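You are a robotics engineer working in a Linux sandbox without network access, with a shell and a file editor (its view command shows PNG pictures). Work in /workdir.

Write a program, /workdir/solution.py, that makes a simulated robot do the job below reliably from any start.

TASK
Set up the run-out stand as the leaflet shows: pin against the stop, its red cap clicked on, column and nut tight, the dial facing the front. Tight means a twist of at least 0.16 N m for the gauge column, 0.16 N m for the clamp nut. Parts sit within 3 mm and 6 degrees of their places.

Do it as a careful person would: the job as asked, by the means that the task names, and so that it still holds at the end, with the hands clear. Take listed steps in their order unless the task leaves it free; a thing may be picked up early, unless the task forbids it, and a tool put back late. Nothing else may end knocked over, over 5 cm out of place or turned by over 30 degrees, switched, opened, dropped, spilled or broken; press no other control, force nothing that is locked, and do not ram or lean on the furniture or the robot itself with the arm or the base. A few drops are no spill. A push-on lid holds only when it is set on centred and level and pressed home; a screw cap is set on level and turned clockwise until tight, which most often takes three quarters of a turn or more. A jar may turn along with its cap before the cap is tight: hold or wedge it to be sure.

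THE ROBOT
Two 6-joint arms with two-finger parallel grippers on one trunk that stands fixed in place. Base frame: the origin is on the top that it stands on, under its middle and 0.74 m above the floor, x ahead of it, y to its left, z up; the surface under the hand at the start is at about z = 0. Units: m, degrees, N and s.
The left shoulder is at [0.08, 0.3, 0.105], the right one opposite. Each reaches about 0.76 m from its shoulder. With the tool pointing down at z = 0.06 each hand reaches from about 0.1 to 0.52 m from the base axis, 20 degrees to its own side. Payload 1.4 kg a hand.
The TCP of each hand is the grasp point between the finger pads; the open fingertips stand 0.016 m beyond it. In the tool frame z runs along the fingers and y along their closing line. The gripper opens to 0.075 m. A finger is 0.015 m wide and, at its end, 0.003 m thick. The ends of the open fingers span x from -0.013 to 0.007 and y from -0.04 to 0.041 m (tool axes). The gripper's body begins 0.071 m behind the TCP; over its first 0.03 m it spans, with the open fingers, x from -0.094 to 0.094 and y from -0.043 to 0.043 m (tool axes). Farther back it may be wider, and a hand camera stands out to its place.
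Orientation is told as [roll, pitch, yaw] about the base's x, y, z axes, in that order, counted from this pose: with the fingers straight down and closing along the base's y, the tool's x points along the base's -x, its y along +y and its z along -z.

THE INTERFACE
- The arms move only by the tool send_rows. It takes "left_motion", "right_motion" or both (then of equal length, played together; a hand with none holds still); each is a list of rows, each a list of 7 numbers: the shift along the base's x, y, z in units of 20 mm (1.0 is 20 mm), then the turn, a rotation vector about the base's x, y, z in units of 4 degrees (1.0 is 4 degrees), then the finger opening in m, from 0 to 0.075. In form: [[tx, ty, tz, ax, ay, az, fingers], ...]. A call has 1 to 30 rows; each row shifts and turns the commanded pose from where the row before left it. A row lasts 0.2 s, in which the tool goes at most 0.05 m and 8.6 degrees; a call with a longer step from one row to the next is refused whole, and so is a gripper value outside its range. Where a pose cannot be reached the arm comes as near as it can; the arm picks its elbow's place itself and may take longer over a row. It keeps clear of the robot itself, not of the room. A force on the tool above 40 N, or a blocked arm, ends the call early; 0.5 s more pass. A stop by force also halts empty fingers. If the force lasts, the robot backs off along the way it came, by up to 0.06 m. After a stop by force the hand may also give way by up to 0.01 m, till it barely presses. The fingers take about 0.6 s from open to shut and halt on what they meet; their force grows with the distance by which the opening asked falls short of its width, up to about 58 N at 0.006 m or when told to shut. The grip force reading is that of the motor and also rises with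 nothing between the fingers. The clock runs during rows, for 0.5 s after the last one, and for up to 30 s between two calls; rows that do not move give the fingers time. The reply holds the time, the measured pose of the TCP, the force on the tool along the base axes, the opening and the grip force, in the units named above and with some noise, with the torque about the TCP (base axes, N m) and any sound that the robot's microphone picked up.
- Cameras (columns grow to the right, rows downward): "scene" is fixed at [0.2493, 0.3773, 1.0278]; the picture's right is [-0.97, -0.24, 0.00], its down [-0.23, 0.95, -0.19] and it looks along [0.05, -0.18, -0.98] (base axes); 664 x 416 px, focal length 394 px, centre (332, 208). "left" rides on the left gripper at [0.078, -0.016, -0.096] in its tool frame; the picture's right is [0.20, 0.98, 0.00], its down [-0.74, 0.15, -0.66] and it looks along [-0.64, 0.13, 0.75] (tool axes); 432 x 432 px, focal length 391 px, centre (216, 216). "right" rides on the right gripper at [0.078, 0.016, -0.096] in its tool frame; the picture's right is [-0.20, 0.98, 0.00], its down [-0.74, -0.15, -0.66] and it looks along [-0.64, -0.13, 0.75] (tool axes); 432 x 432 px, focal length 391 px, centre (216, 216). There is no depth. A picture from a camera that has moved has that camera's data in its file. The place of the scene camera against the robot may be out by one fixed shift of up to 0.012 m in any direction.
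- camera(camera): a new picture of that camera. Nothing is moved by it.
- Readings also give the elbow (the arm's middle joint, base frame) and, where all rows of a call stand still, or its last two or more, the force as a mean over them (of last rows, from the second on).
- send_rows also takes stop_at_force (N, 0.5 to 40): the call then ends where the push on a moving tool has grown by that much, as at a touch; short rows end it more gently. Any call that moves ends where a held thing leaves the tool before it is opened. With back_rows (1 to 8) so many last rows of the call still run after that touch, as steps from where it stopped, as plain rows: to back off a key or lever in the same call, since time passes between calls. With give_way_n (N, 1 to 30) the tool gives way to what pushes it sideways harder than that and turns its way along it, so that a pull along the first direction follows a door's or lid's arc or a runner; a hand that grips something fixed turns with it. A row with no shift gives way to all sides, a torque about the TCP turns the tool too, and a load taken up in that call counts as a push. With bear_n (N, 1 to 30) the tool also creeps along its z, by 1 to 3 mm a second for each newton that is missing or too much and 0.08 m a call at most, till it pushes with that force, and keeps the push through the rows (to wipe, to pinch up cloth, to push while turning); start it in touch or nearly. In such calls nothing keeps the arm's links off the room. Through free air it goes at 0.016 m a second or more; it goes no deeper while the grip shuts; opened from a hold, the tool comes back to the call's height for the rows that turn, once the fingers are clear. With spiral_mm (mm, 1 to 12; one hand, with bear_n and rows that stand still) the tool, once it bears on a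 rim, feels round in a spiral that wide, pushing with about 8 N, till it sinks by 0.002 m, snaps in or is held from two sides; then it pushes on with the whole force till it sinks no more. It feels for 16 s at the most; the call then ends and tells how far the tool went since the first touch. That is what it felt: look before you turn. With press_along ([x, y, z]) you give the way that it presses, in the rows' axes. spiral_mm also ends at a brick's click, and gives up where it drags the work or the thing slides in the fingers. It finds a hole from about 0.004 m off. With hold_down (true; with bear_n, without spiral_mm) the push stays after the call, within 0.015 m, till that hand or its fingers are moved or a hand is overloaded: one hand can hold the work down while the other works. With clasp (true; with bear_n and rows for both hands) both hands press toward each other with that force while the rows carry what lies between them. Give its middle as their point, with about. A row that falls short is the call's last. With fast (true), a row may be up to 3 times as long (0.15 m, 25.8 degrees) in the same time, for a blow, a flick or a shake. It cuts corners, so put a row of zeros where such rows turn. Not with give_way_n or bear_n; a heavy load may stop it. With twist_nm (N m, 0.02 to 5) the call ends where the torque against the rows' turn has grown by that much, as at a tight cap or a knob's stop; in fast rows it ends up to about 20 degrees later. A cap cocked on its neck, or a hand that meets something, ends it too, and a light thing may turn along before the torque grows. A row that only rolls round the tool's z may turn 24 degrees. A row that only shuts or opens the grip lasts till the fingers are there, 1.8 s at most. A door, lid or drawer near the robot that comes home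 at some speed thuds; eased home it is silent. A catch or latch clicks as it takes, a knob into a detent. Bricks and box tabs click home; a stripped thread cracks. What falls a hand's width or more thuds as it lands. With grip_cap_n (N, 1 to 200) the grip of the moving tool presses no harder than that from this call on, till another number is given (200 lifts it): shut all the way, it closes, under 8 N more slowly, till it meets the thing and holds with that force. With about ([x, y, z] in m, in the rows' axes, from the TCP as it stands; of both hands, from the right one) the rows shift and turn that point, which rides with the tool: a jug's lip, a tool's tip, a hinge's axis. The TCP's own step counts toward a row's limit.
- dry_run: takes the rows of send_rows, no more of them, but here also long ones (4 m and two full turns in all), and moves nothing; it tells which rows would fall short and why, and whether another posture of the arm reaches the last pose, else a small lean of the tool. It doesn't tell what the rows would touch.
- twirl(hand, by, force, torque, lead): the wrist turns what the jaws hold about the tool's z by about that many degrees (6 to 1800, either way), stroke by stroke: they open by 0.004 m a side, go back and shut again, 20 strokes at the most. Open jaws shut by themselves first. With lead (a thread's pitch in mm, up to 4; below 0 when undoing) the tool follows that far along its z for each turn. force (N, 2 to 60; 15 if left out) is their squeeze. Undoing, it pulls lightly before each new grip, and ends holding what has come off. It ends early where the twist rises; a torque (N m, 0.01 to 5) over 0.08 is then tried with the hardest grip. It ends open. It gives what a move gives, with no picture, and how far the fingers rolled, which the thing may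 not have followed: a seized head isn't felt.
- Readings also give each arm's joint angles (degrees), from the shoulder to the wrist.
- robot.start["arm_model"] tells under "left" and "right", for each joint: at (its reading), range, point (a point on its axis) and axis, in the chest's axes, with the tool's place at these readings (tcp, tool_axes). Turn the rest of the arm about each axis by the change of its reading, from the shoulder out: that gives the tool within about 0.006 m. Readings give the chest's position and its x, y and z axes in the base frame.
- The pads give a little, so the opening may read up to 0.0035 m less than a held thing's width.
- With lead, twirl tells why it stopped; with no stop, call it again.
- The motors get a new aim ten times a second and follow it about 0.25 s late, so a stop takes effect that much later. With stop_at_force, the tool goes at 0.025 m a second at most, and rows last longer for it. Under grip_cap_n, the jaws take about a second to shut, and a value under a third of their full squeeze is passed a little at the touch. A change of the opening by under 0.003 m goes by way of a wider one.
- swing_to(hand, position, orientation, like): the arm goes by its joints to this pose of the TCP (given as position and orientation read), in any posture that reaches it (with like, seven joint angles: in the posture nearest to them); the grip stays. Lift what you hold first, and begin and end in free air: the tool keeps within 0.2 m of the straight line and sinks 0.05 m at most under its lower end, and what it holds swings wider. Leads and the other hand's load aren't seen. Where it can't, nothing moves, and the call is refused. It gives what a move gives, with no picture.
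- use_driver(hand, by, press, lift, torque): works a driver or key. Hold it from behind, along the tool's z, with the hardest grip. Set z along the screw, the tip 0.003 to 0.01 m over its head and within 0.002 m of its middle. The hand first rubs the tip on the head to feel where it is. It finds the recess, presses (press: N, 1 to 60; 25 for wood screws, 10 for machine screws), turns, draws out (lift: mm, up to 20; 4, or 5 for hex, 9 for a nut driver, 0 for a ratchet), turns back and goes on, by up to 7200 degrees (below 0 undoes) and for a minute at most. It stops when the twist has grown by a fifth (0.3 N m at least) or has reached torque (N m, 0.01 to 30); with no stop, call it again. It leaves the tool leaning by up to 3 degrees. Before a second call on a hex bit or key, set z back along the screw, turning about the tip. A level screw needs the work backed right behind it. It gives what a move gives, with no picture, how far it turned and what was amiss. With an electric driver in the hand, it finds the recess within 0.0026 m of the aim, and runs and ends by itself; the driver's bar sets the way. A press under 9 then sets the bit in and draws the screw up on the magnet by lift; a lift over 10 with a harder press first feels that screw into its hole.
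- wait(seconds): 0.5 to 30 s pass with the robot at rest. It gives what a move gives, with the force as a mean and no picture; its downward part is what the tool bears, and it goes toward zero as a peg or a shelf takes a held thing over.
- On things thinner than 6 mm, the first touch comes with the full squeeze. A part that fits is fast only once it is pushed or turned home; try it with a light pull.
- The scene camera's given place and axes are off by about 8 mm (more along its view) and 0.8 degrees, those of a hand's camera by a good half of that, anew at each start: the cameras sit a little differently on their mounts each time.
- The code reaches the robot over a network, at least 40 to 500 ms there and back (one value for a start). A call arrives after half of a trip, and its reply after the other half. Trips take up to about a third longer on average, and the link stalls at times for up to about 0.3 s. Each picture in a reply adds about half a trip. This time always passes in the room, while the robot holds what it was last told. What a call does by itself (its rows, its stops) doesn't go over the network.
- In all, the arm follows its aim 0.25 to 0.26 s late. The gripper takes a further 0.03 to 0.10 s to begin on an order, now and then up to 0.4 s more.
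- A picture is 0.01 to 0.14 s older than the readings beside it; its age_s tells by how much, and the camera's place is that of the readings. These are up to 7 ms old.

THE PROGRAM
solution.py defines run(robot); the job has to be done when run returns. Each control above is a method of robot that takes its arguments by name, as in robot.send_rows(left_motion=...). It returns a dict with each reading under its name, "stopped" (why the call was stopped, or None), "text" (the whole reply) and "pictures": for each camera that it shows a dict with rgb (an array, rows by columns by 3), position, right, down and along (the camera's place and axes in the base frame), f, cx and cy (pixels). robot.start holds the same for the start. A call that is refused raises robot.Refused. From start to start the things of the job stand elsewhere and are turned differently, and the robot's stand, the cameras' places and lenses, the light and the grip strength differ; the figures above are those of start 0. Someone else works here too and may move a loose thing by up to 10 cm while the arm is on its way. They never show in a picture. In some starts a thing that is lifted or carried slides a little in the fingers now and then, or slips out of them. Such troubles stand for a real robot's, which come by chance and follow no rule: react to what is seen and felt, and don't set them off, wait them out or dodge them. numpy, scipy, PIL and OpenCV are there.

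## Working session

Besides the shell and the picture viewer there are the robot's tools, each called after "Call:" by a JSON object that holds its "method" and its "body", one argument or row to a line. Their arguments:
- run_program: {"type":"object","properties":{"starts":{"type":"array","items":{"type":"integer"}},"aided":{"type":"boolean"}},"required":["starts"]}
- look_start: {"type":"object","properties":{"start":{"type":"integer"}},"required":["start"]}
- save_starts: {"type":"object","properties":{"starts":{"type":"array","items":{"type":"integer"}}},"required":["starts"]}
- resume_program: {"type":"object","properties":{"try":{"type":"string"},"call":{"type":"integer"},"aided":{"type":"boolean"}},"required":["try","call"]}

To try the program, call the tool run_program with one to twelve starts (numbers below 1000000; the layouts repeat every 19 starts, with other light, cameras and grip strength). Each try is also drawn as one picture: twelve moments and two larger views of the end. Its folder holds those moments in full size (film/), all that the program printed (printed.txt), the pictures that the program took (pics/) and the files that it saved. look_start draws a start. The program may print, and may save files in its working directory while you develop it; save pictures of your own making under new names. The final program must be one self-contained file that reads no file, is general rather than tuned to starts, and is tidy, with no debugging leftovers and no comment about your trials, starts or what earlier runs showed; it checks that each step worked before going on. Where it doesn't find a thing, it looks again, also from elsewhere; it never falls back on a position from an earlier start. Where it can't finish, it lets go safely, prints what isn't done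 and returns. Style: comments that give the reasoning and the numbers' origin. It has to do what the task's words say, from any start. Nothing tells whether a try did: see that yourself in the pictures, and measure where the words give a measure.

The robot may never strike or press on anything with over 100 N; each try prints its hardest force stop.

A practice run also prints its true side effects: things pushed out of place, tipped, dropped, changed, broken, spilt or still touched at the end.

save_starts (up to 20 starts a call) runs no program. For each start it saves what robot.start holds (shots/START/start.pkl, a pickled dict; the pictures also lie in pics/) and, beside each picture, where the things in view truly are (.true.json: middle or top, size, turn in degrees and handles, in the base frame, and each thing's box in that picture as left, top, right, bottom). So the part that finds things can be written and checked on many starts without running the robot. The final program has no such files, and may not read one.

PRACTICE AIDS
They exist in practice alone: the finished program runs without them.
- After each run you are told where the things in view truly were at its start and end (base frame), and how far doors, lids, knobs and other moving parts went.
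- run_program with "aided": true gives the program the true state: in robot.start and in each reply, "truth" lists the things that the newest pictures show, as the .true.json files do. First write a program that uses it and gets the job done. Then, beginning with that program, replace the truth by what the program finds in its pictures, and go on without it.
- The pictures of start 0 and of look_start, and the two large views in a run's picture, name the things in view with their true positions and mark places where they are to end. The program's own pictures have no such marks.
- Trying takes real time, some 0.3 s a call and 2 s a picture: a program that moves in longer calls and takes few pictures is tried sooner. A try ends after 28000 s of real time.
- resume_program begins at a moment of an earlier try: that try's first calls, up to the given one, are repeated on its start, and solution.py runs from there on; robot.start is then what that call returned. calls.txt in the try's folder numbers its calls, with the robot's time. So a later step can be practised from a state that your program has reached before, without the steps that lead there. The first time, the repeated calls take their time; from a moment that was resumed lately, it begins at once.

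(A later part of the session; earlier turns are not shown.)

```bash
cd /workdir; cat src/e_hand.py
```

```text
# ---------------------------------------------------------------- moving one hand

class Hand:
    """Takes true poses and postures, and turns them into rows for the motors."""
    STICK = DEG * np.array([0.05, 0.12, 0.2, 0.5, 0.5, 0.45])      # by how much friction makes each joint trail
    MOST_SAG = DEG * np.array([0.5, 0.8, 1, 1, 0.7, 0.7])          # a greater miss is not weight but an obstacle
    GIVE = 1 / np.array([220, 450, 400, 28, 20, 19])                # radians for each N m, from presses on the work
    DRAWN_IN = DEG * np.array([-25, 101, 99, 0, 0])                 # joints 2 to 6, with the hand well above the parts

    def __init__(self, robot, side):
        self.robot, self.side, self.arm = robot, side, Arm(robot.start, side)
        self.note(robot.start)
        self.aim, self.opening = self.read, OPEN        # the commanded pose is followed in the readings' terms
        self.sure = True                                # whether aim is exact; a stop leaves it a few mm off
        self.sense, self.sag = np.zeros(6), np.zeros(6)     # the command leads by sense * STICK + sag
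        self.width, self.snapped = None, False          # of what it holds; whether a snap was heard
        self.barred = []                                # postures that it has found no way to
        self.nominal = inv(self.read) @ camera_pose(robot.start['pictures'][side])
        self.survey = Survey(self.arm, self.nominal)

    def note(self, reply):
        self.reply, self.read = reply, read_pose(reply, self.side)
        self.q, self.gap = self.arm.solve(self.read), reply[self.side + '_finger_gap']
        self.force, self.moment = (np.array(reply[self.side + name]) for name in ('_contact_force', '_moment'))

    @property
    def tool(self):
        return self.survey.tool(self.q)

    def _row(self, step):
        return [*(step[:3] / 0.02).tolist(), *(step[3:] / (4 * DEG)).tolist(), self.opening]

    def send(self, aims, **options):
        """Rows through the commanded poses; gives the reason if they did not all run."""
        rows = []
        for step in map(difference, [self.aim, *aims], aims):
            count = int(max(np.linalg.norm(step[:3]) / 0.048, np.linalg.norm(step[3:]) / (8.4 * DEG))) + 1
            rows += count * [self._row(step / count)]
        self.aim = aims[-1]
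        for first in range(0, len(rows), 30):
            self.note(self.robot.send_rows(**{self.side + '_motion': rows[first:first + 30]}, **options))
            tap(self, aims[-1], len(rows), options)  #dbg
            self.snapped |= any(sound in str(self.reply.get('heard')) for sound in ('snap', 'click'))
            short = [key for key in self.reply if key.startswith(self.side + ' hand')]
            stopped = self.reply['stopped'] or ''.join(short)
            if stopped or 'bear_n' in options:      # the robot has dropped the other rows, or gone its own way
                self.aim, self.sure, self.sense = self.read, False, np.zeros(6)
                log('   STOP', stopped, self.force, self.gap)  #dbg
            if self.width and self.gap < self.width - 0.006:
                raise Dropped('the part has slipped out of the fingers')
            if stopped:
                return stopped

    def follow(self, postures, lead=0, **options):
        """Go through the given readings, each joint's command ahead of it by its friction."""
        commands = []
        for before, q in zip([self.q, *postures], postures):
            self.sense = np.clip(self.sense + (q - before) / (0.2 * DEG), -1, 1)
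            commands.append(q + self.sense * self.STICK + self.sag + lead)
        return self.send(self.arm.chain(np.array(commands))[0], **options)

    def must(self, postures, **options):
        stopped = self.follow(postures, **options)
        if stopped:
            raise Setback('the arm did not get through: ' + stopped)

    def press(self, T, point, force):
        """At a true pose, push with a point of the tool: each joint's command leads by what that force bends it.

        The wrist is ten times softer than the arm, so a command that merely lay beyond the work would push askew.
        """
        q = self.survey.motor_joints(T)
        _, axes, joints = self.arm.chain(self.survey.true_joints(q))
        if np.isnan(q).any():
            raise Setback('the way leads out of reach')
        self.must([q, q], lead=self.GIVE * (np.cross(axes, apply(T, point) - joints) @ force))

    def grip(self, opening, **options):
        self.opening = float(np.clip(opening, 0, OPEN))
        self.send([self.aim] * 2, **options)

    def resume(self):
        """In free air, make the commanded pose a known one again; rows only tell steps from it."""
        if not self.sure:
            read = self.read
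            try:
                self.note(self.robot.swing_to(hand=self.side, position=self.reply[self.side + '_position'],
                                              orientation=self.reply[self.side + '_orientation'],
                                              like=self.reply[self.side + '_joint angles']))
            except self.robot.Refused:
                log('   resume refused')  #dbg
                return
            self.aim, self.sure, self.sense = read, True, np.zeros(6)

    def paced(self, postures, speed):
        """Postures along straight lines in joint space that ease in and out; speed is in metres a row."""
        fine = np.concatenate([np.linspace(a, b, 40) for a, b in zip(postures, postures[1:])])
        poses = self.arm.chain(fine)[0]
        swing = np.linalg.norm(np.diff(poses[:, :3, :3], axis=0), axis=(1, 2)) / 2 ** 0.5
        way = np.r_[0, np.cumsum(np.maximum(np.linalg.norm(np.diff(poses[:, :3, 3], axis=0), axis=1), 0.27 * swing))]
        marks = [0.0]
        while marks[-1] < way[-1]:
            marks.append(marks[-1] + min(speed, 0.004 + 0.45 * min(1.6 * marks[-1], way[-1] - marks[-1])))
        return np.stack([np.interp(marks[1:] or marks, way, joint) for joint in fine.T], 1)

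    def draw_in(self):
        """Up and in toward the arm's own foot, without a swing to the side, where nothing has been seen yet."""
        first = self.arm.solve(shifted(self.read, 0.04 * Z - 0.07 * about(Z, self.q[0] / DEG)[:, 0]))
        first = np.clip(first, self.arm.limits[:, 0] + 3 * DEG, self.arm.limits[:, 1] - 3 * DEG)
        self.must(self.paced([self.q, first, np.r_[self.q[0], self.DRAWN_IN]], 0.03))

    def objection(self, postures):
        """What the robot, which keeps clear of itself, has against this way, if anything."""
        aims = self.arm.chain(np.array([q for q in postures if not np.isnan(q).any()]))[0]
        rows = [self._row(step) for step in map(difference, [self.aim, *aims], aims)]
        try:
            text = self.robot.dry_run(**{self.side + '_motion': rows})['text']
        except self.robot.Refused as refusal:
            return str(refusal)
        return text if 'short' in text else ''

    def line(self, T, step=0.008, start=None, **options):
        """Straight to a true pose, in rows of that length at the most."""
        start = self.tool if start is None else start
        way = difference(start, T)
        count = int(max(np.linalg.norm(way[:3]), 0.2 * np.linalg.norm(way[3:])) / step) + 1
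        postures = self.survey.motor_joints(np.array([moved(start, way * (i + 1) / count) for i in range(count)]))
        if np.isnan(postures).any():
            raise Setback('the way leads out of reach')
        self.must(postures, **options)

    def settle(self, T, point=(0, 0, 0), within=0.0007, tries=4):
        """Come to rest with a point of the tool as near as may be to where it is at T."""
        self.line(T)
        want, goal = self.survey.motor_joints(T), apply(T, point)
        for _ in range(tries):
            tool, axes, joints = self.arm.chain(self.survey.true_joints(self.q))
            miss, level = goal - apply(tool, point), np.linalg.norm(difference(tool, T)[3:]) < 0.5 * DEG
            if level and np.linalg.norm(miss) < within:
                break
            behind = want - self.q
            self.sag = np.clip(self.sag + 0.6 * behind * (self.sense * np.sign(behind) > 0.99), -self.MOST_SAG, self.MOST_SAG)
            if level:       # the wrist sticks most, so the three big joints make up the rest
                want = self.q + np.r_[np.linalg.solve(np.cross(axes[:3], goal - joints[:3]).T, miss), 0, 0, 0]
                self.sense[3:] *= 0.5
            else:
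                want = self.survey.motor_joints(T)
            self.must([want])

    def look(self):
        reply = self.robot.camera(camera=self.side)
        note_truth(reply)  #dbg
        picture = reply['pictures'][self.side]
        self.read = camera_pose(picture) @ inv(self.nominal)
        self.q = self.arm.solve(self.read)
        view = View(picture, self.q, self.gap)
        view.set_hand(self.survey.mount)
        return view

    def seat_camera(self, view):
        """Fit the fingers in a picture: that tells where the camera sits on the hand."""
        mount, covariance = self.survey.mount_prior
        to_tool = carried(inv(mount))
        covariance = to_tool @ covariance @ to_tool.T
        match = View(view.picture, view.q, view.gap).match(fingers(view.gap), inv(mount), covariance)
        if match and match.score > 0.45:
            to_camera = carried(inv(match.pose))
            covariance = np.linalg.inv(np.linalg.inv(covariance) + 0.1 * match.H)   # neighbouring points err alike
            self.survey.mount_prior = (inv(match.pose), to_camera @ covariance @ to_camera.T)
            self.survey.adjust(2)
            return True
        return False


# ---------------------------------------------------------------- keeping clear

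def robot_body(hands, resting):
    """The camera mast at the origin, the feet of both arms, and the arms that do not move."""
    body = Shape().lathe([(55, 0, 0), (55, 60, 0), (25, 120, 0), (25, 900, 0)])
    for hand in hands:
        body.fill(Shape().block((-38, -101, 0), (38, 101, 22)).lathe([(40, 0, 0), (40, 140, 0)]), frame(p=hand.arm.foot))
    for hand in resting:
        tool, _, joints = hand.arm.chain(hand.q)
        for a, b in zip(joints[1:4] / MM, joints[2:5] / MM):
            body.lathe([(50, -45, 0), (50, np.linalg.norm(b - a) + 45, 0)], a, unit(b - a))
        body.fill(Shape().block((-100, -65, -170), (100, 65, -50)).block((-65, -60, -50), (10, 60, 16)), tool)
    return body


def hand_balls(gap, mount):
    """Balls (centre, radius) in tool axes that fill the fingers, the gripper's body and the camera."""
    balls, half = [], gap / 2 / MM
    for z in (13, 7, 0, -8, -17, -27, -39, -52):
        back, front, inner, outer = (np.interp(-z, -FINGER[:, 0], column) for column in FINGER.T[1:])
        r = (outer - inner) / 2
        for x in np.linspace(back + r, front - r, 2 + int((front - back) / 25)):
            balls += [(x, side * (half + inner + r), z, r) for side in (-1, 1)]
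    roots = [(-84, 24, -62, 12), (-78, 14, -66, 14), (-54, 17, -66, 15), (-28, 17, -66, 15), (-4, 18, -66, 14)]
    balls += [(x, side * (half + y), z, r) for x, y, z, r in roots for side in (-1, 1)]
    balls += [(x, y, -80, 15) for x in (-81, -44, -7) for y in (-29, 0, 29)]        # the fingers' rails
    balls += [(-44, 0, -108, 36), (-44, 0, -150, 36), (-82, 0, -102, 18)]           # the motors
    camera = apply(mount, [0, 0, -0.013]) / MM                                      # a 26 mm cube on a stalk
    balls += [(*camera, 21)] + [(*(camera + s * ([-15, 0, -110] - camera)), 10) for s in (0.3, 0.55, 0.8)]
    return np.array(balls) * MM


def link_balls(axes, joints):
    """Centres and radii of balls along the forearm and round the wrist's motors, for a stack of postures."""
    centres = [(1 - s) * joints[:, 2] + s * joints[:, 3] for s in (0.3, 0.5, 0.75, 1)]
    return np.stack(centres + [joints[:, 4], joints[:, 4] - 0.062 * axes[:, 4]], 1), np.array([0.045] * 4 + [0.04, 0.044])


def shape_balls(shape, pose):
    """Points all over a shape's solids, as balls of no size."""
    points = []
    for corners in shape.corners:
        corners = corners[::1 + len(corners) // 13]
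        for a, b in itertools.combinations(corners, 2):
            points += list(np.linspace(a, b, 2 + int(np.linalg.norm(b - a) / 0.012)))
    points, kept = np.array(points), []
    far = np.linalg.norm(points - points.mean(0), axis=1)
    while len(kept) < 60 and far.max() > 0.004:
        kept.append(points[far.argmax()])
        far = np.minimum(far if len(kept) > 1 else np.inf, np.linalg.norm(points - kept[-1], axis=1))
    return np.c_[apply(pose, kept), np.zeros(len(kept))]


class Space:
    """How much room the arm has among given obstacles, and ways that keep it."""
    FAR = 0.04                                  # more room than this is of no interest
    TRAVEL = [0.4, 0.4, 0.3, 0.2, 0.2, 0.1]     # how far each joint moves the hand, in metres a radian

    def __init__(self, hand, obstacles, gap, load=None):
        self.hand, self.survey, self.obstacles, self.load = hand, hand.survey, obstacles, load
        balls = hand_balls(gap, self.survey.mount)
        # Balls go in groups, and only the groups that come near a solid's box are tested against it.
        groups = np.digitize(balls[:, 2], [-0.058, -0.02]) + 3 * (balls[:, 0] > 0.02)
        self.groups = [balls[groups == group] for group in set(groups)] + ([] if load is None else [load])
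        self.boxes = np.array([(corners.min(0), corners.max(0)) for corners in obstacles.corners])

    def _clearance(self, centres, radii):
        room = np.minimum((centres[..., 2] - radii).min(1), self.FAR)
        low, high = (centres - radii[:, None]).min(1), (centres + radii[:, None]).max(1)
        apart = np.maximum(self.boxes[:, 0, None] - high, low - self.boxes[:, 1, None]).max(2)
        for i in np.argsort(apart.min(1)):
            near = (apart[i] < room) & (room > -0.03)
            if near.any():
                points, planes = centres[near], self.obstacles.solids[i]
                outside = np.maximum(self.boxes[i, 0] - points, points - self.boxes[i, 1]).max(2)
                close = outside - radii < room[near, None]
                outside[close] = np.maximum(outside[close], (points[close] @ planes[:, :3].T + planes[:, 3]).max(1))
                room[near] = np.minimum(room[near], (outside - radii).min(1))
        return room

    def room(self, q):
        """For each posture, the least distance to an obstacle or the table."""
        tool, axes, joints = self.hand.arm.chain(self.survey.true_joints(q))
        room = self._clearance(*link_balls(axes, joints))
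        for balls in self.groups:
            free = room > -0.03
            if free.any():
                centres = balls[:, :3] @ tool[free, :3, :3].transpose(0, 2, 1) + tool[free, None, :3, 3]
                room[free] = np.minimum(room[free], self._clearance(centres, balls[:, 3]))
        # The camera on its stalk can also meet the upper arm.
        upper, eye = unit(joints[:, 2] - joints[:, 1]), tool[:, :3, 3] + tool[:, :3, :3] @ self.survey.mount[:3, 3] - joints[:, 1]
        along = np.clip((eye * upper).sum(1, keepdims=True), 0, self.hand.arm.links[0])
        return np.minimum(room, np.linalg.norm(eye - along * upper, axis=1) - 0.065)

    def cost(self, poses, spare=0.008):
        """For each row of poses that the tool is to pass: 0 if easy, more if tight, inf if not possible."""
        q = self.survey.motor_joints(poses)
        margin = self.hand.arm.margin(q).min(1)
        cost, ok = np.full(len(q), np.inf), margin > 2
        for barred in self.hand.barred:
            ok &= np.linalg.norm((q - barred) * self.TRAVEL, axis=2).min(1) > 0.025
        if ok.any():
            room = self.room(q[ok].reshape(-1, 6)).reshape(-1, q.shape[1]).min(1)
            cost[ok] = np.where(room > 0.1 * spare, 6 * np.maximum(0, 1 - room / spare) ** 2, np.inf)
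            cost[ok] += 2 * np.maximum(0, 1 - margin[ok] / 10) ** 2
        return cost

    def _raised(self, q, up, inward):
        """A posture higher up and nearer to the arm's foot; the tool tilts where the wrist runs out."""
        arm = self.hand.arm
        T = shifted(arm.chain(q)[0], up * Z - inward * about(Z, q[0] / DEG)[:, 0])
        return np.clip(arm.solve(T), arm.limits[:, 0] + 3 * DEG, arm.limits[:, 1] - 3 * DEG)

    def _price(self, route, least):
        dense = np.concatenate([np.linspace(a, b, 2 + int(abs(b - a).max() / (2.5 * DEG))) for a, b in zip(route, route[1:])])
        steps = np.linalg.norm(np.diff(dense, axis=0) * self.TRAVEL, axis=1)
        way, room = np.r_[0, np.cumsum(steps)], self.room(dense)
        # The tool strays by up to a centimetre when it moves fast, less where it eases in and out.
        need = np.minimum(0.02, np.minimum(room[0] + 0.3 * way, room[-1] + 0.3 * (way[-1] - way)))
        return np.inf if room.min() < least else way[-1] + 3 * np.maximum(0, need - room).max() / 0.02

    def _low_route(self, goal, least):
        """The cheapest way through a lattice round the direct one, where it costs to hold the load high.

        What slips out of the fingers low down lands softly and stays near.
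        """
        arm, start = self.hand.arm, self.hand.q
        direct = arm.chain(np.linspace(start, goal, 3 + int(np.linalg.norm((goal - start) * self.TRAVEL) / 0.015)))[0]
        chord = (direct[-1] - direct[0])[:3, 3] + 0.002 * about(Z, start[0] / DEG)[:, 1]
        sides, ups = np.arange(-5, 6)[:, None, None] * 0.022 * unit(np.cross(Z, chord)), np.arange(-8, 13)[:, None] * 0.012 * Z
        places = direct[:, None, None, :3, 3] + sides + ups
        swing = np.angle(((places - arm.foot) @ [1, 1j, 0]) / ((direct[:, None, None, :3, 3] - arm.foot) @ [1, 1j, 0]))
        poses = np.tile(direct[:, None, None], places.shape[1:3] + (1, 1))
        poses[..., :3, 3] = places
        poses[..., :3, :3] = Rotation.from_rotvec(swing.reshape(-1, 1) * Z).as_matrix().reshape(swing.shape + (3, 3)) @ poses[..., :3, :3]
        q = np.clip(arm.solve(poses), arm.limits[:, 0] + 2 * DEG, arm.limits[:, 1] - 2 * DEG).reshape(-1, 6)
        index, room = np.arange(len(q)).reshape(swing.shape), np.zeros(len(q))
        ends = index[[0, -1], 5, 8]
        q[ends] = start, goal
        tool = self.survey.tool(np.nan_to_num(q))
        height = (tool[:, 2, :3] @ self.load[:, :3].T).min(1) + tool[:, 2, 3]
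        ok = ~np.isnan(q).any(1) & (height > 0.005) & (height < 0.07 + max(0.08, *height[ends]))
        room[ok] = np.minimum(self.room(q[ok]), height[ok] - 0.005)
        toll = 1 + height / 0.03 + 40 * np.maximum(0, 1 - room / 0.022) ** 2
        steps = [(index[tuple(slice(max(0, -d), -d if d > 0 else None) for d in step)].ravel(),
                  index[tuple(slice(max(0, d), d if d < 0 else None) for d in step)].ravel())
                 for step in itertools.product((0, 1), (-1, 0, 1), (-1, 0, 1)) if any(step)]
        a, b = np.concatenate(steps, 1)
        a, b = (end[np.minimum(room[a], room[b]) > max(least - 0.005, 0)] for end in (a, b))
        lengths = np.hypot(np.linalg.norm((tool[a] - tool[b])[:, :3, 3], axis=1), 0.1 * np.linalg.norm(q[a] - q[b], axis=1))
        graph = coo_matrix((lengths * (toll[a] + toll[b]), (a, b)), (len(q), len(q))).tocsr()
        before, nodes = dijkstra(graph, indices=ends[0], return_predecessors=True)[1], [ends[1]]
        while before[nodes[0]] >= 0:
            nodes.insert(0, before[nodes[0]])
        route = q[nodes]
        route[1:-1] = (route[:-2] + 2 * route[1:-1] + route[2:]) / 4
        return [list(route)] if len(route) > 1 and self._price(route, least) < np.inf else []

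    def routes(self, goal):
        """Lists of postures from where the arm is to the goal, the easy ones first."""
        start = self.hand.q
        least = min(0.008, *self.room(np.array([start, goal]))) - 0.002
        if self.load is not None:
            yield from self._low_route(goal, least)
        fine = 0.25 + np.linalg.norm((goal - start) * self.TRAVEL)
        heights = [self.hand.arm.chain(q)[0][2, 3] for q in (start, goal)]
        options, poor = [[start, goal]], []
        for inward, up in itertools.product((0, 0.06, 0.14), (0.02, 0.05, 0.09, 0.14, 0.2)):
            a, b = (self._raised(q, max(heights) + up - z, inward) for q, z in zip((start, goal), heights))
            first, last = (self._raised(q, min(up, 0.05), 0) for q in (start, goal))
            options += [start, a, goal], [start, b, goal], [start, a, b, goal], [start, first, a, b, last, goal]
        for route in options:
            if not np.isnan(route).any():
                price = self._price(route, least)
                if price < fine:
                    yield route
                elif price < np.inf:
                    poor.append((price, route))
        for _, route in sorted(poor, key=lambda entry: entry[0]):
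            yield route

    def reach(self, goal, speed=0.035, then=()):
        """Go to a posture by a free way, if the robot would also go on from there to further poses."""
        hand = self.hand
        if not hand.arm.margin(goal) > 1:
            return False
        # The dry run lets a pose pass that falls a few mm short at the arm's own foot, so it is asked for more.
        then = [*then, *(shifted(T, 0.008 * unit((hand.arm.foot - T[:3, 3]) * [1, 1, 0])) for T in then[-1:])]
        for route in itertools.islice(self.routes(goal), 5 * (self.room(goal[None])[0] > 0)):
            postures = hand.paced(route, speed)
            objection = hand.objection([*postures[::-1 - len(postures) // 24][::-1], *map(self.survey.motor_joints, then)])
            if not objection:
                hand.sag *= 0.5     # it differs with the posture
                hand.must(postures)
                hand.resume()
                return True
            log('   objection', objection[:200].replace('\n', ' '))  #dbg
            if 'no clear posture' in objection:     # it is the last pose, whatever the route
                break
        log('   no route', (goal / DEG).round())  #dbg
        hand.barred.append(goal)
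        return False

    def go(self, T, speed=0.035, then=()):
        return self.reach(self.survey.motor_joints(T), speed, then)

    def viewpoints(self, target, toward, distance, below=0.2):
        """Tool poses, best first, from which the camera looks at a point from a given direction.

        below sets the point that far (as a slope) from the picture's middle, away from the fingers.
        """
        heading = bearing(target - self.hand.arm.foot)
        grid = np.array(list(itertools.product(range(-105, 106, 15), range(-50, 41, 10), (-25, 0, 25))))
        R = about(Z, heading) @ Rotation.from_euler('ZYX', grid, degrees=True).as_matrix() @ DOWN
        mount = self.survey.mount
        sight = R @ mount[:3, :3] @ unit([0, -below, 1])
        poses = np.tile(np.eye(4), (len(R), 1, 1))
        poses[:, :3, :3], poses[:, :3, 3] = R, target - distance * sight - R @ mount[:3, 3]
        q = self.survey.motor_joints(poses)
        cost = np.arccos(np.clip(-sight @ toward, -1, 1)) / (10 * DEG) + 0.3 * abs(q - self.hand.q).sum(1)
        cost[~(self.hand.arm.margin(q) > 4)] = np.inf
        order = np.argsort(cost)[:min(60, np.isfinite(cost).sum())]
        cost = cost[order] + self.cost(poses[order, None], 0.03) * 2
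        return [poses[order[i]] for i in np.argsort(cost) if cost[i] < np.inf]
```

```bash
cd /workdir; cat src/f_bench.py src/i_job.py
```

```text
# ---------------------------------------------------------------- what is known to be where

# A place for a part: its pose, the direction from which it is entered, how far the part slides in,
# how much it is disliked, and the pose that the part then sinks into, if that is another.
Place = namedtuple('Place', 'pose way depth cost ends', defaults=[Z, 0, 0, None])


class Thing:
    """Loose, it has a key in the survey; fitted, a seat on the plate."""

    def __init__(self, kind):
        self.kind, self.key, self.seat = kind, None, None


class Bench:
    """The map of the table, as one hand sees it."""
    # Shares of a thing's edge: 0.65 to 0.9 are found where it is, up to 0.5 where it is half a width off.
    FAINT, GOOD, SURE = 0.3, 0.45, 0.56

    def __init__(self, hand, body):
        self.hand, self.survey, self.body = hand, hand.survey, body
        self.things, self.plate = [], Thing(PLATE)
        self.held, self.hold = None, None       # the thing in the hand, and its pose in the tool's frame
        self.unsure = Shape()                   # where things may stand that are not on the map
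        self.spots = []                         # on the table, where no stranger lies
        self.phantoms = []                      # things and poses at which they were sought in vain
        self.scene_eye = None
        self.keys = itertools.count()

    def pose(self, thing):
        if thing is self.held:
            return self.hand.tool @ self.hold
        return self.survey.poses[thing.key] if thing.seat is None else self.pose(self.plate) @ thing.seat

    def loose(self, kind):
        return [thing for thing in self.things if thing.kind is kind and thing.seat is None]

    def poses(self, kind):
        return [self.pose(thing) for thing in self.loose(kind)]

    def fitted(self):
        return [thing for thing in self.things if thing.seat is not None]

    def gauge_arm(self):
        return next(thing for thing in self.fitted() if thing.kind is ARM)

    def swing(self):
        """How far along the pin the gauge arm's front hole lies from its place."""
        return apply(self.gauge_arm().seat, [0, -0.04, 0.008])[0]

    def enter(self, thing, pose, covariance):
        """Put a thing on the map, or anew after it may have moved."""
        thing.key, thing.seat = next(self.keys), None
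        self.survey.place(thing.key, pose, covariance)
        if thing not in self.things:
            self.things.append(thing)

    def stand(self, parts=None):
        """The plate and some or all of the parts on it, as one shape."""
        shape = Shape().join(PLATE.shape, np.eye(4))
        for thing in self.fitted() if parts is None else parts:
            shape.join(thing.kind.shape, thing.seat)
        return shape

    def solids(self, but=(), seen_from=np.eye(4)):
        shape = Shape()
        for thing in self.things:
            if thing not in but:
                shape.fill(thing.kind.shape, inv(seen_from) @ self.pose(thing))
        return shape

    def screens(self, view, but):
        """All that may hide something in a picture, in the camera's frame."""
        shape = self.solids([*but, self.held], self.survey.camera(view.q))
        if self.held and self.held not in but:
            shape.fill(self.held.kind.shape, inv(self.survey.mount) @ self.hold)
        return shape

    def obstacles(self, but=()):
        shape = self.solids([*but, self.held]).fill(self.body, np.eye(4))
        for pose in self.poses(LEAFLET):
            shape.fill(WALL, pose)
        return shape

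    def space(self, gap=None, loaded=True, but=()):
        load = shape_balls(self.held.kind.shape, self.hold) if self.held and loaded else None
        gap = max(self.hand.gap, self.hand.opening) if gap is None else gap
        return Space(self.hand, self.obstacles(but).fill(self.unsure, np.eye(4)), gap, load)

    def sunk(self, thing):
        """How far a thing must rise to be out of the holder."""
        foot = self.pose(thing)[:3, 3]
        inside = any(HOLDER.shape.distance(apply(inv(holder), foot + 0.005 * Z)) < -0.003 for holder in self.poses(HOLDER))
        return HOLDER_TOP * MM - foot[2] if inside else 0.0

    def free_spots(self, thing):
        """Three spots on the table with room for a leaning hand, at a distance where the arm is nimble."""
        obstacles, foot, spots = self.obstacles([thing]), self.hand.arm.foot, []

        def worth(spot):
            return min(obstacles.distance(spot + 0.01 * Z), 0.1) - 0.5 * abs(np.linalg.norm(spot - foot) - 0.29)

        for spot in sorted(self.spots, key=worth, reverse=True):
            if len(spots) < 3 and all(np.linalg.norm(spot - other) > 0.08 for other in spots):
                spots.append(spot)
        return spots

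    def rests(self, thing):
        """Places where a part can lie while the hand takes a new grip."""
        kind, obstacles, spots, places = thing.kind, self.obstacles([thing]), self.free_spots(thing), []
        if kind in (CAP, NUT):      # from a higher place the hand can take a low part from the side
            spots += [apply(holder, MM * np.array([x, 0, HOLDER_TOP])) for holder in self.poses(HOLDER) for x in (-62, -27, 35, 62)]
            spots += [apply(self.pose(self.plate), MM * np.array([x, 35, SEAT])) for x in (-72, 72)]
        for stance, period in kind.stances[kind in HOLES:]:     # those from the holder cannot stand by themselves
            for spot, heading in itertools.product(spots, np.arange(0, period, 30)):
                pose = frame(about(Z, heading), spot) @ stance
                points = apply(pose, np.concatenate(kind.shape.corners))
                points[:, 2] = np.maximum(points[:, 2], spot[2] + 0.009)
                rolls = len(kind.turns) >= ROUND and abs(stance[2, 2]) < 0.9
                if obstacles.distance(points).min() > 0.007 and not (rolls and spot[2] > 0):
                    places.append(Place(pose, cost=9 * rolls))
        if kind is DIAL:            # in the gauge arm it can stand facing any way
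            hole = self.pose(self.plate) @ shifted(dict(STEPS)[DIAL], self.swing() * X)
            places += [Place(hole @ frame(about(Z, heading)), Z, kind.depth, 2) for heading in range(30, 360, 30)]
        return places

    def makeshift_rests(self):
        """Poses just over the table for the held part, in which the hand needs hardly lean."""
        corners, places = np.concatenate(self.held.kind.shape.corners), []
        for spot, lean, height in itertools.product(self.free_spots(self.held), (0, 25), (0.002, 0.008, 0.016)):
            R = about(Z, bearing(spot - self.hand.arm.foot)) @ about(Y, -lean) @ DOWN @ self.hold[:3, :3]
            pose = frame(R, spot - R @ self.held.kind.middle * [1, 1, 0] + (height - (corners @ R[2]).min()) * Z)
            places.append(Place(pose, cost=100 + height / MM, ends=pose))
        return places

    def unexplained(self, view, thing):
        """A picture without the edges of the other things on the map, which a lost one might be taken for."""
        eye, traces = self.survey.camera(view.q), []
        for other in self.things:
            if other is not thing and other is not self.held and other.seat is None:
                whole = other is self.plate
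                parts = [part for part in self.fitted() if whole and part is not thing]
                shape, screens = self.stand(parts) if whole else other.kind.shape, self.screens(view, [thing, other, *parts])
                seen = inv(eye) @ self.pose(other)
                if view.shows(apply(seen, other.kind.middle), other.kind.radius):
                    match = other.kind in (PLATE, HOLDER) and view.match(shape, seen, doubt(2, 0.5), screens, 1)
                    seen = match.pose if match and match.score > self.GOOD else seen
                    points, normals, _ = view.trace(shape, seen, screens)
                    traces.append((apply(seen, points), normals))
        return view.without(traces)

    def sight(self, view, thing, least=GOOD, off=0):
        """Look for a loose thing, or the whole stand, where the map has it, or some mm off; a good match refines the map."""
        whole = thing is self.plate
        shape = self.stand() if whole else thing.kind.shape
        expected, covariance = self.survey.expect(view.q, thing.key)
        spread = in_axes(doubt([off, off, 0.4 * off], [0.1 * off, 0.1 * off, 0.5 * off]), self.pose(thing)[:3, :3])
        match = view.match(shape, expected, covariance + spread, self.screens(view, [thing] + (self.fitted() if whole else [])))
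        if match: log('  sight', thing.kind.name, 'score %.2f len %d' % (match.score, match.length), six(offset(expected, match.pose)), snap(thing.kind.name, view, [(shape, match.pose)]))  #dbg
        if match and match.score > least:
            if off:
                self.enter(thing, self.pose(thing), spread)
            self.survey.add(thing.key, view.q, match)
            return match

    def hidden(self, view, thing):
        """Whether other things hide most of a thing in a picture."""
        seen = inv(self.survey.camera(view.q)) @ self.pose(thing)
        behind, alone = (view.trace(thing.kind.shape, seen, screens)[2].sum() for screens in (self.screens(view, [thing]), None))
        return behind < 0.6 * alone

    def way_round(self, view, thing, seen):
        """By how many edge points a picture speaks for a part at a pose, and against it lying end for end."""
        (edges, reverse), screens = TELLTALES[thing.kind], self.screens(view, [thing])
        matches = [view.match(edges, pose, doubt(0.4, 0.1), screens, 1) for pose in (seen, seen @ reverse)]
        return sum(sign * (match.score - self.GOOD) * match.length for sign, match in zip((1, -1), matches) if match)

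    def inspect(self, target, heading, slant, distance):
        """A picture of a point, from a heading (0 is the arm's side) and a slant from the vertical."""
        toward = about(Z, bearing(self.hand.arm.foot - target) + heading) @ about(Y, slant) @ Z
        if any(self.space().go(T) for T in self.space(OPEN).viewpoints(target, toward, distance)[:3]):
            return self.wide_look()

    def wide_look(self):
        if not self.held and self.hand.opening < OPEN:      # open fingers hide less
            self.hand.grip(OPEN)
        return self.hand.look()

    def scene(self):
        return View(self.hand.robot.camera(camera='scene')['pictures']['scene'])

    def watch(self, view=None):
        """Raise Missing if a picture shows bare mat where the map has a thing: it may now stand in the way."""
        eye = self.survey.camera(view.q) if view else self.scene_eye
        if eye is None:
            return
        view = view or self.scene()
        for thing in self.things:
            kind, seen = thing.kind, inv(eye) @ self.pose(thing)
            # A pin or a rod mirrors the mat too well for this test.
            if thing.seat is None and thing is not self.held and kind not in (PIN, ROD, LEAFLET):
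                if view.shows(apply(seen, kind.middle), -kind.radius):
                    mask = view.cover(kind.shape, seen)
                    share = (view.colours[cv2.dilate(mask, np.ones((7, 7))) > 0] != MAT).sum() / mask.sum()
                    if share < 0.3: log('   watch', kind.name, 'scene' if view.q is None else 'hand', '%.2f' % share)  #dbg
                    if share < (0.5 if kind in (PLATE, HOLDER) else 0.03):
                        raise Missing(thing)


# ---------------------------------------------------------------- the job

class Job:
    """Goes through the leaflet's steps, and makes good what goes wrong on the way."""
    TRIES = 10      # for one step

    def __init__(self, robot):
        self.robot, self.hands = robot, [Hand(robot, side) for side in ('left', 'right')]
        self.bench = self.finder = self.fitter = None
        self.parts = {}     # the thing that serves for each step, once it is chosen

    def begin(self):
        """Find the work, with the arm that is nearer to it."""
        for hand in self.hands:
            hand.draw_in()
        feet, known = np.array([hand.arm.foot for hand in self.hands]), robot_body(self.hands, self.hands)
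        scene = View(self.robot.camera(camera='scene')['pictures']['scene'])
        leaflet, middle = in_scene(scene, LEAFLET, known, feet), np.array([0.3, 0, 0])
        if leaflet is not None:
            known.fill(LEAFLET.shape, leaflet).fill(WALL, leaflet)
            middle = apply(leaflet, -0.29 * Y)      # the work lies in front of it
        plate = in_scene(scene, PLATE, known, feet)
        middle = middle if plate is None else plate[:3, 3]
        for hand in sorted(self.hands, key=lambda hand: np.linalg.norm(hand.arm.foot - middle)):
            log('arm', hand.side, middle, leaflet is not None and show(leaflet))  #dbg
            self.bench = Bench(hand, robot_body(self.hands, [other for other in self.hands if other is not hand]))
            self.finder, self.fitter = Finder(self.bench, middle), Fitter(self.bench)
            if leaflet is not None:
                self.bench.enter(Thing(LEAFLET), leaflet, doubt([20, 20, 0.5], [0.3, 0.3, 2]))
            if self.finder.first():
                return
        raise Setback('no base plate is to be seen within reach')

    def recover(self, trouble, seat, again):
        """Get the hand clear and the map right; where trouble comes again, the part gets a new grip."""
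        bench, hand, fitter = self.bench, self.bench.hand, self.fitter
        lost, hints = getattr(trouble, 'thing', None), []
        if isinstance(trouble, Dropped):
            lost, width, hand.width = bench.held, hand.width, None
            hints = [bench.survey.poses[lost.key], bench.pose(bench.plate) @ seat]
            bench.enter(lost, bench.pose(lost), doubt(5, 5))
            bench.held = None
            hand.grip(width + PLAY / 2)
        elif lost in bench.things:
            bench.phantoms.append((lost, bench.pose(lost)))
        fitter.withdraw()
        if lost:
            self.finder.again(lost, bench.pose(lost), hints)
            fitter.looked_for = lost
        elif isinstance(trouble, Cornered) and again:
            fitter.shove(trouble.cornered)
        elif bench.held and again:
            fitter.put_away(seat)

    def step(self, number, trouble=None):
        (kind, seat), bench = STEPS[number], self.bench
        if number not in self.parts:
            goal = apply(bench.pose(bench.plate), seat[:3, 3])
            self.parts[number] = min(bench.loose(kind), key=lambda thing: np.linalg.norm(bench.pose(thing)[:3, 3] - goal))
        thing, bench.hand.barred = self.parts[number], []
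        for attempt in range(self.TRIES):
            log('STEP', number, kind.name, trouble or '', 't=%.0f' % bench.hand.reply['time']); dump(bench, number, attempt)  #dbg
            try:
                if trouble:
                    print('%s: %.80s' % (kind.name, trouble))
                    self.recover(trouble, seat, attempt % 2 == 0)
                    if not bench.held and not isinstance(trouble, Missing):     # the mishap may have upset other parts
                        self.check(number)
                if thing not in bench.things:
                    raise Missing(thing)
                self.fitter.fit(thing, seat)
                return attempt == 0
            except Setback as setback:
                trouble = setback
        raise GivenUp('gave up on the ' + kind.name)

    def check(self, steps):
        """Look the stand over from both sides, and fit anew what has left its place since one of the first steps."""
        bench, fitter = self.bench, self.fitter
        # What is screwed on, or has the column through it, cannot be knocked off.
        doubtful = {number: self.parts[number] for number in range(steps) if STEPS[number][0] in (VEE, STOP, PIN, CAP, DIAL)}
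        for heading in -45, 45:
            view = doubtful and bench.inspect(apply(bench.pose(bench.plate), 0.07 * Z), heading, 50, 0.28)
            for number, thing in list(doubtful.items()) if view else ():
                if fitter.measure(view, thing, STEPS[number][1])[1] < 0.002:
                    del doubtful[number]
        log('doubtful', list(doubtful))  #dbg
        for number, thing in doubtful.items():
            try:
                fitter.confirm(thing, STEPS[number][1])
            except Setback as setback:
                self.step(number, setback)

    def work(self):
        self.begin()
        for number in range(len(STEPS)):
            if not self.step(number) or number == len(STEPS) - 1:     # a part that fell may have hit another
                self.check(number + 1)

    def finish(self):
        """Put down what the hand still holds, and draw it clear."""
        bench = self.bench
        for _ in range(4 if bench else 0):
            try:
                self.fitter.withdraw()
                if bench.held:
                    self.fitter.set_down(bench.rests(bench.held))
                if bench.space().reach(np.r_[bench.hand.q[0], Hand.DRAWN_IN]):
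                    return
            except Dropped:
                bench.held = bench.hand.width = None
            except Setback as setback:
                print(setback)
                bench.scene_eye = None      # a thing that has been moved need not be found any more


def run(robot):
    job = Job(robot)
    try:
        job.work()
    except (Setback, GivenUp, robot.Refused) as setback:
        print(setback)
    finally:
        job.finish()
    undone = [kind.name for number, (kind, _) in enumerate(STEPS) if number not in job.parts or job.parts[number].seat is None]
    print('Not fitted: ' + ', '.join(undone) if undone else 'The stand is set up.')
    log('END', undone, judge(job))  #dbg
```

```bash
cd /workdir; sed -n 1,300p src/h_fitter.py
```

```text
# ---------------------------------------------------------------- picking up and fitting

BACK = at(0, 0, -45)        # from here the camera sees a part just beyond the fingertips
PLAY = 0.02                 # how much wider than a part the fingers come to it
HOVER = 0.014               # the gap at which a part is first held over its place


def leeway(kind, seat):
    """The covariance of where a fitted part may be."""
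    swing = carried(at(0, -STUD) @ seat)[:, 5] * 3 * DEG * (kind in SWINGING)
    return in_axes(doubt(1 + 2.5 * kind.way, 2), seat[:3, :3]) + np.outer(swing, swing)


class Planner:
    """Finds grips that serve at both ends of a carry, and rests for a change of grip where there are none."""
    REGRIP = 5.0        # the cost of one more carry

    def __init__(self, bench, thing, grips):
        self.bench, self.thing, self.kind, self.grips = bench, thing, thing.kind, grips
        self.poses, self.widths, self.liking = map(np.array, zip(*grips))
        self.space = functools.cache(lambda gap: bench.space(min(gap, OPEN), False, [thing]))

    def access(self, place, play, through=True):
        """For each grip and each turn of the part, what it costs to have the hand on it at a place.

        With through, the way in and out counts too, and whether the camera sees the part from there.
        """
        poses = place.pose @ self.kind.turns @ self.poses[:, None]
        costs, out = np.full(poses.shape[:2], np.inf), (place.depth + HOVER) * place.way
        level = 0.75 if self.kind is ARM else 0.6       # how far the closing line may be from level, as a sine
        for width in set(self.widths):
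            space = self.space(width + play)
            ok = (self.widths == width)[:, None] & (poses[..., 2, 2] < 0.1) & (abs(poses[..., 2, 1]) < level)
            costs[ok] = space.cost(poses[ok][:, None])
            ok &= costs < np.inf
            if through and ok.any():
                T, survey = poses[ok], self.bench.survey
                costs[ok] += space.cost(np.stack([shifted(T, out / 2), shifted(T, out), T @ at(0, 0, -22), T @ BACK], 1))
                costs[ok] += 1.5 * space.obstacles.hides(T[:, :3, 3], (T @ BACK @ survey.mount)[:, :3, 3])
                costs[ok] += 0.3 * abs(survey.motor_joints(T)[:, 4:]).sum(1)
        return costs

    def seating(self, goal):
        """The same for the part's final place; what is screwed on needs room for a long clockwise stroke."""
        costs = self.access(goal, PLAY / 2)
        if self.kind in SCREWED:
            free = self.access(goal, PLAY, False) < 2
            run = np.cumprod([np.roll(free, steps, 1) for steps in range(12)], 0).sum(0)
            costs += np.where(run > 3, 0.7 * (12 - run), np.inf)
        return costs

    def releases(self, rest):
        """The poses in which a part may be let go to come to a rest: just so, a little higher, or leaning."""
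        if rest.depth or rest.ends is not None:
            return [rest]
        pose = rest.pose
        places = [rest, rest._replace(pose=shifted(pose, 0.004 * Z), cost=rest.cost + 4, ends=pose)]
        points, middle = apply(pose, np.concatenate(self.kind.shape.corners)), apply(pose, self.kind.balance)
        base = points[points[:, 2] < 0.0015]
        for side in np.r_[pose[:3, :3].T, -pose[:3, :3].T] if len(base) else ():
            edge = base[(base @ side).argmax()]
            reach = (edge - middle) @ side
            # It stays 12 degrees short of tipping over that edge, and its middle falls 2 cm at the most.
            lean = min(np.arctan2(reach, middle[2]) / DEG - 12, np.arctan2(0.02, reach) / DEG, 45)
            if abs(side[2]) < 0.1 and lean > 8:
                R = about(unit(np.cross(Z, side)), lean)
                leaning = frame(R, edge - R @ edge) @ pose
                lift = -apply(leaning, np.concatenate(self.kind.shape.corners))[:, 2].min()
                places.append(Place(shifted(leaning, lift * Z), cost=rest.cost + 4, ends=pose))
        return places

    def rests(self, setting, loosely):
        """The rests from which the part can get to its place, each at the cost of that.

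        With them come the costs of each grip for the next leg. Loosely counts on more than the exact rests.
        """
        rests = self.bench.rests(self.thing)
        holds = np.array([self.access(rest, PLAY).min(1) for rest in rests]).reshape(len(rests), len(self.grips))
        takes, puts = holds + 0.5 * self.liking + self.REGRIP, holds + np.array([rest.cost for rest in rests])[:, None]
        onward, eased = (takes + setting).min(1), set()
        for _ in range(5):      # rests from which the place is reached in one leg, in two, and so on
            for i in [i for i in np.argsort(onward + 50 * np.isin(range(len(rests)), list(eased))) if onward[i] < np.inf][:14 * loosely]:
                if i not in eased:
                    puts[i] = np.min([self.access(place, PLAY / 2).min(1) + place.cost for place in self.releases(rests[i])], 0)
                    eased.add(i)
            leg = (puts + onward[:, None]).min(0, initial=np.inf)
            onward = np.minimum(onward, (takes + leg).min(1))
        return [rest._replace(cost=rest.cost + cost) for rest, cost in zip(rests, onward) if cost < np.inf], leg

    def setting(self, goal):
        return self.seating(goal).min(1) + self.liking

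    def first_leg(self, start, goal):
        """The rests to choose from if the part cannot go straight to its place, and the picks that get it there.

        A pick is a grip, a turn of the part as it lies, and the fingers' play; the best comes first.
        """
        plays, setting = (PLAY, 0.35 * PLAY), self.setting(goal)
        taking = np.array([self.access(start, play) + 3 * (play < PLAY) for play in plays])
        least, rests, leg = taking.min((0, 2)), [], setting
        for loosely, fair in (False, self.REGRIP + 3), (True, 6 * self.REGRIP):
            if (least + leg).min() > fair and least.min() < np.inf:
                places, costs = self.rests(setting, loosely)
                if (least + costs + 0.5 * self.liking).min() < (least + leg).min():
                    rests, leg = places, costs + 0.5 * self.liking
        log(' plan', self.kind.name, 'direct %.1f' % (least + setting).min(), *(['via %.1f' % (least + leg).min(), len(rests)] if rests else []))  #dbg
        if (least + leg).min() == np.inf:       # from somewhere else it may go better
            rests, leg = None, self.liking
        total = taking + leg[:, None]
        order = zip(*np.unravel_index(np.argsort(total, None)[:40], total.shape))
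        return rests, [(self.grips[g], self.kind.turns[i], plays[p]) for p, g, i in order if total[p, g, i] < np.inf]

    def shoves(self):
        """The tool's first and last pose in pushes through the part's middle, by how many grips they open up."""
        bench, shape, pose = self.bench, self.kind.shape, self.bench.pose(self.thing)
        points, middle, back = shape_balls(shape, pose)[:, :3], apply(pose, self.kind.balance), np.arange(0.1, 0, -0.002)
        floor, around, beside, options = max(0, points[:, 2].min()), bench.space(0), self.space(0), []
        points[:, 2] = np.maximum(points[:, 2], floor + 0.012)      # so that what it lies on counts as no obstacle
        along = bearing(max(pose[:3, :3].T, key=lambda axis: np.ptp(points[:, :2] @ axis[:2])))
        for heading, length in itertools.product(range(0, 360, 30), (0.025, 0.05, 0.08)):
            way = about(Z, along + heading)[:, 0]
            room = [beside.obstacles.distance(points + s * way).min() for s in np.linspace(0, length, 6)]
            if min(room) < min(room[0], 0.003) - 0.001:
                continue
            grips = np.exp(-self.access(Place(shifted(pose, length * way)), PLAY).min(1) / 3).sum()
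            touch = back[(shape.distance(apply(inv(pose), middle - back[:, None] * way)) < 0.001).argmax()]
            for roll, lean in itertools.product(range(-90, 91, 30), (0, 25)):
                R = about(Z, bearing(middle - bench.hand.arm.foot)) @ about(Y, -lean) @ about(Z, roll) @ DOWN
                first = frame(R, [*(middle - (touch + 0.014) * way)[:2], floor + 0.006]) @ at(0, 0, -FINGER[0, 0])
                last = shifted(first, (0.011 + length) * way)
                cost = around.cost(np.array([[first @ BACK, first @ at(0, 0, -20), first]]), 0.004)[0]
                cost += beside.cost(np.array([[between(first, last, 0.5), last, last @ BACK]]), 0.004)[0]
                # A push at a slant to a side turns the part as well.
                options.append((cost + 20 * length - 2 * np.log(grips + 0.001) + bool(heading % 90), first, last))
        return [option[1:] for option in sorted(options, key=lambda option: option[0])[:60] if option[0] < np.inf]


class Fitter:
    """Takes a part from where it is to its place."""
    PITCH = 0.00125         # of the M8 threads
    TWIST = {COLUMN: 0.25, NUT: 0.3}    # well over what is asked; on the column's shaft the pads slip at about 0.3
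    STROKE = 204            # degrees that the 30 rows of one call turn

    def __init__(self, bench):
        self.bench, self.hand, self.survey = bench, bench.hand, bench.survey
        self.looked_for = None      # the part that a search has just found; a fainter match will do for it
        self.first_hold = None      # how the part lay in the fingers as they closed, or after it last slid
        self.exit = None            # the straight way out of the tight place that the hand is in

    def withdraw(self):
        exit, self.exit = self.exit, None
        if exit is not None:
            self.hand.line(exit, 0.006)
        self.hand.resume()

    def grasp(self, thing, picks, out):
        """Close the fingers on a part, by the first of the picks that the arm can get to."""
        bench, hand = self.bench, self.hand
        bench.watch()
        for grip, turn, play in picks:
            T, gap = bench.pose(thing) @ turn @ grip.pose, min(OPEN, grip.width + play)
            space, hand.opening = bench.space(max(gap, hand.gap)), gap
            if space.go(T @ BACK, then=[shifted(T, out), T]):
                break
        else:
            raise Cornered(thing)
        log(' pick', thing.kind.name, show(grip.pose), (hand.q / DEG).round())  #dbg
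        just_found, self.looked_for = thing is self.looked_for, None
        least = bench.GOOD - 0.05 if just_found else bench.SURE
        for _ in range(3):
            view = hand.look()
            if bench.sunk(thing) and any(bench.sight(view, holder) for holder in bench.loose(HOLDER)):
                least = bench.FAINT     # upright steel mirrors the mat, but the holder tells where it is
            view = bench.unexplained(view, thing)
            match = bench.sight(view, thing, least) or bench.sight(view, thing, bench.SURE, 7)
            if not match and not (just_found and bench.hidden(view, thing)):
                raise Missing(thing)
            pose = (self.survey.camera(view.q) @ match.pose if match else bench.pose(thing)) @ turn
            T = pose @ grip.pose
            if np.linalg.norm((T @ BACK)[:3, 3] - hand.tool[:3, 3]) < 0.008:
                break
            hand.line(T @ BACK)
        bench.watch(view)
        self.exit = T @ BACK
        hand.line(shifted(T @ at(0, 0, -5), 0.005 * Z))
        hand.settle(shifted(T, 0.004 * Z), within=0.0008)       # leaning fingertips would wedge on the mat
        hand.line(T, 0.002)
        hold = inv(hand.tool) @ pose
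        self.close(thing, grip.width)
        log('  gripped', hand.gap, hand.reply[hand.side + '_grip_force'], six(offset(inv(grip.pose), hold)))  #dbg
        # The pads centre the part and square it up, but leave it as it was in their own plane.
        slid = offset(np.eye(4), hold @ grip.pose) * [1, 0, 1, 0, 1, 0]
        bench.held = thing
        bench.hold = self.first_hold = nudge(np.eye(4), slid) @ inv(grip.pose)
        self.exit = shifted(T, out)

    def close(self, thing, width):
        """Shut the fingers, and make sure by their opening that the part is between them."""
        hand, gap = self.hand, self.hand.opening
        hand.grip(0)
        if not -0.005 < hand.gap - width < 0.002:
            log('  closed on', hand.gap)  #dbg
            hand.grip(gap)
            raise Missing(thing)
        hand.width = width

    def open(self, play=PLAY / 2):
        """Take the push off and let go; the map then has the part where the fingers had it."""
        bench, hand = self.bench, self.hand
        tool, width, hand.width = hand.tool, hand.width, None
        hand.line(tool)
        hand.grip(width + play)
        bench.enter(bench.held, tool @ bench.hold, doubt(1.5, 1.5))
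        bench.held, self.exit = None, tool @ BACK

    def check_hold(self, view):
        """See how the part lies in the fingers now; it may have slid between the pads, most likely downward."""
        bench, hold, best = self.bench, self.first_hold, None
        kind, screens, expected = bench.held.kind, bench.screens(view, [bench.held]), inv(self.survey.mount) @ hold
        down = carried(hold) @ np.r_[self.hand.tool[2, :3] * [MM, 0, MM], 0, 0, 0]
        roll = carried(at(0, 0, -DIAL_HUB))[:, 4] * DEG * (kind is DIAL)        # held by its rim, it turns like a wheel
        # It may be held as it was, have slid a little or, if it is long and smooth, have run through lengthwise.
        guesses = [(0, 1.2, 1, 1), (0, 2.5, 7, 7)] + [(run, 3.5, 4, 1) for run in (-12, 12, -24, 24)] * (kind in (PIN, ROD))
        for run, mm, degrees, sunk in guesses:
            spread = carried(hold) @ doubt([mm, 0.4, mm], [0.7, degrees, 0.7]) @ carried(hold).T
            spread += np.outer(down, down) * sunk ** 2 + np.outer(roll, roll) * degrees ** 2
            match = view.match(kind.shape, expected @ at(0, 0, run), spread, screens)
            if not match or match.score < (best.score + (0.15 if run else 0.06) if best else bench.FAINT):
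                continue
            # A part that merely looks a little larger or smaller in this light has not moved toward the camera.
            if not best or view.apart(kind.shape, best.pose, match.pose) > 0.001:
                best, bench.hold = match, self.survey.mount @ match.pose
                self.first_hold = bench.hold if mm > 2 else hold
        if best: log('  hold', 'score %.2f len %d' % (best.score, best.length), six(offset(np.eye(4), bench.hold @ inv(hold))), 'SLID' * (hold is not self.first_hold), 'tilt %.1f z %.1f' % (angle((self.survey.camera(view.q) @ best.pose)[:3, 2], Z), apply(self.survey.camera(view.q) @ best.pose, kind.middle)[2] / MM), [(t[2], round(t[0][2] / MM)) for t in true(kind) or []], snap('hold', view, [(kind.shape, best.pose)]))  #dbg
        if not best:
            log('  hold NOT SEEN', snap('hold', view, [(kind.shape, expected)]))  #dbg
            self.hand.grip(0)       # a new reading of the opening tells whether it is gone

    def plate_here(self, view, but=()):
        """The plate's pose as this very picture has it, so that what is left of the arm's errors cancels."""
        bench, parts = self.bench, [thing for thing in self.bench.fitted() if thing.kind not in but]
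        stand, screens = bench.stand(parts), bench.screens(view, [bench.plate, *parts])
        expected, covariance = self.survey.expect(view.q, bench.plate.key)
        spread = 2 * covariance + doubt([0.7, 0.7, 0.3], 0.1)
        match = view.match(stand, expected, spread, screens)
        if match: log('  plate', 'score %.2f len %d' % (match.score, match.length), six(offset(expected, match.pose)), snap('plate', view, [(stand, match.pose)] + ([(bench.held.kind.shape, inv(self.survey.mount) @ bench.hold)] if bench.held else [])))  #dbg
        if not match or match.length < 60:      # too little of it is in view to tell
            return bench.pose(bench.plate)
        if match.score < bench.SURE:            # it may have been pushed along
            pushed = doubt([5, 5, 0.3], [0.1, 0.1, 2])
            wide = view.match(stand, expected, covariance + pushed, screens)
            if wide and wide.score > max(bench.SURE, match.score + 0.12):
                log('  plate shifted', 'score %.2f' % wide.score, six(offset(expected, wide.pose)))  #dbg
                bench.enter(bench.plate, bench.pose(bench.plate), pushed)
                self.survey.add(bench.plate.key, view.q, wide)
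                return bench.pose(bench.plate)
            if match.score < bench.FAINT:
                raise Missing(bench.plate)
        # Neighbouring edge points err alike, so where they tell little, as of the tilt, the arm knows better.
        H, b = 0.05 * match.H, 0.05 * (match.b + match.H @ offset(expected, match.pose))
        log('   tempered', six(np.linalg.solve(H + np.linalg.inv(spread), b)))  #dbg
        return self.survey.camera(view.q) @ nudge(expected, np.linalg.solve(H + np.linalg.inv(spread), b))

    def bring(self, places, final=False):
        """Carry the held part to just before the best of some places; gives that place and the part's turn."""
        bench, kind = self.bench, self.bench.held.kind
        bench.watch()
        planner = Planner(bench, bench.held, [Grip(inv(bench.hold), self.hand.width, 0)])
        places = places if final else [place for rest in places for place in planner.releases(rest)]
        costs = [(planner.seating(place) if final else planner.access(place, PLAY / 2))[0] + place.cost for place in places]
        costs = np.reshape(costs, (len(places), len(kind.turns)))
        for i, j in zip(*np.unravel_index(np.argsort(costs, None)[:6], costs.shape)):
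            place, home = places[i], places[i].pose @ kind.turns[j] @ inv(bench.hold)
            if costs[i, j] < np.inf and bench.space().go(shifted(home, (place.depth + HOVER) * place.way), 0.016, [home]):
                return place, kind.turns[j]
        raise Setback('the arm cannot bring the %s to its place' % kind.name)

    def slide(self, home, way, depth=0, force=0, enough=0.001):
        """Take the part to a tool pose by short steps, till it stops following; gives how far it stays short.

        If that is more than enough, a push that grows up to the force takes it on.
        """
        hand, tip = self.hand, self.bench.hold[:3, 3]

        def short():
            return (apply(hand.tool, tip) - apply(home, tip)) @ way

        def note(tag):  #dbg
            miss = apply(hand.tool, tip) - apply(home, tip); log('     slide', tag, 'short %.1f' % (short() / MM), ((miss - way * short()) / MM).round(1), six(difference(hand.tool, home))[3:].round(1), hand.force)  #dbg
        level, push, hand.snapped = short(), 5, False
        while level > -0.002 and short() - level < 0.002:       # that much trailing is a push of 7 N at the most
            before, level = level, level - (0.005 if 0.007 < level < depth - 0.005 else 0.002)
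            hand.line(shifted(home, level * way), 0.0025, shifted(home, before * way))
            note('level %.1f' % (level / MM))  #dbg
        while push <= force and short() > enough and not hand.snapped and np.linalg.norm(hand.force) < 30:
            before = short()
            hand.press(shifted(home, before * way), tip, -push * way)
            note('push %d' % push)  #dbg
```

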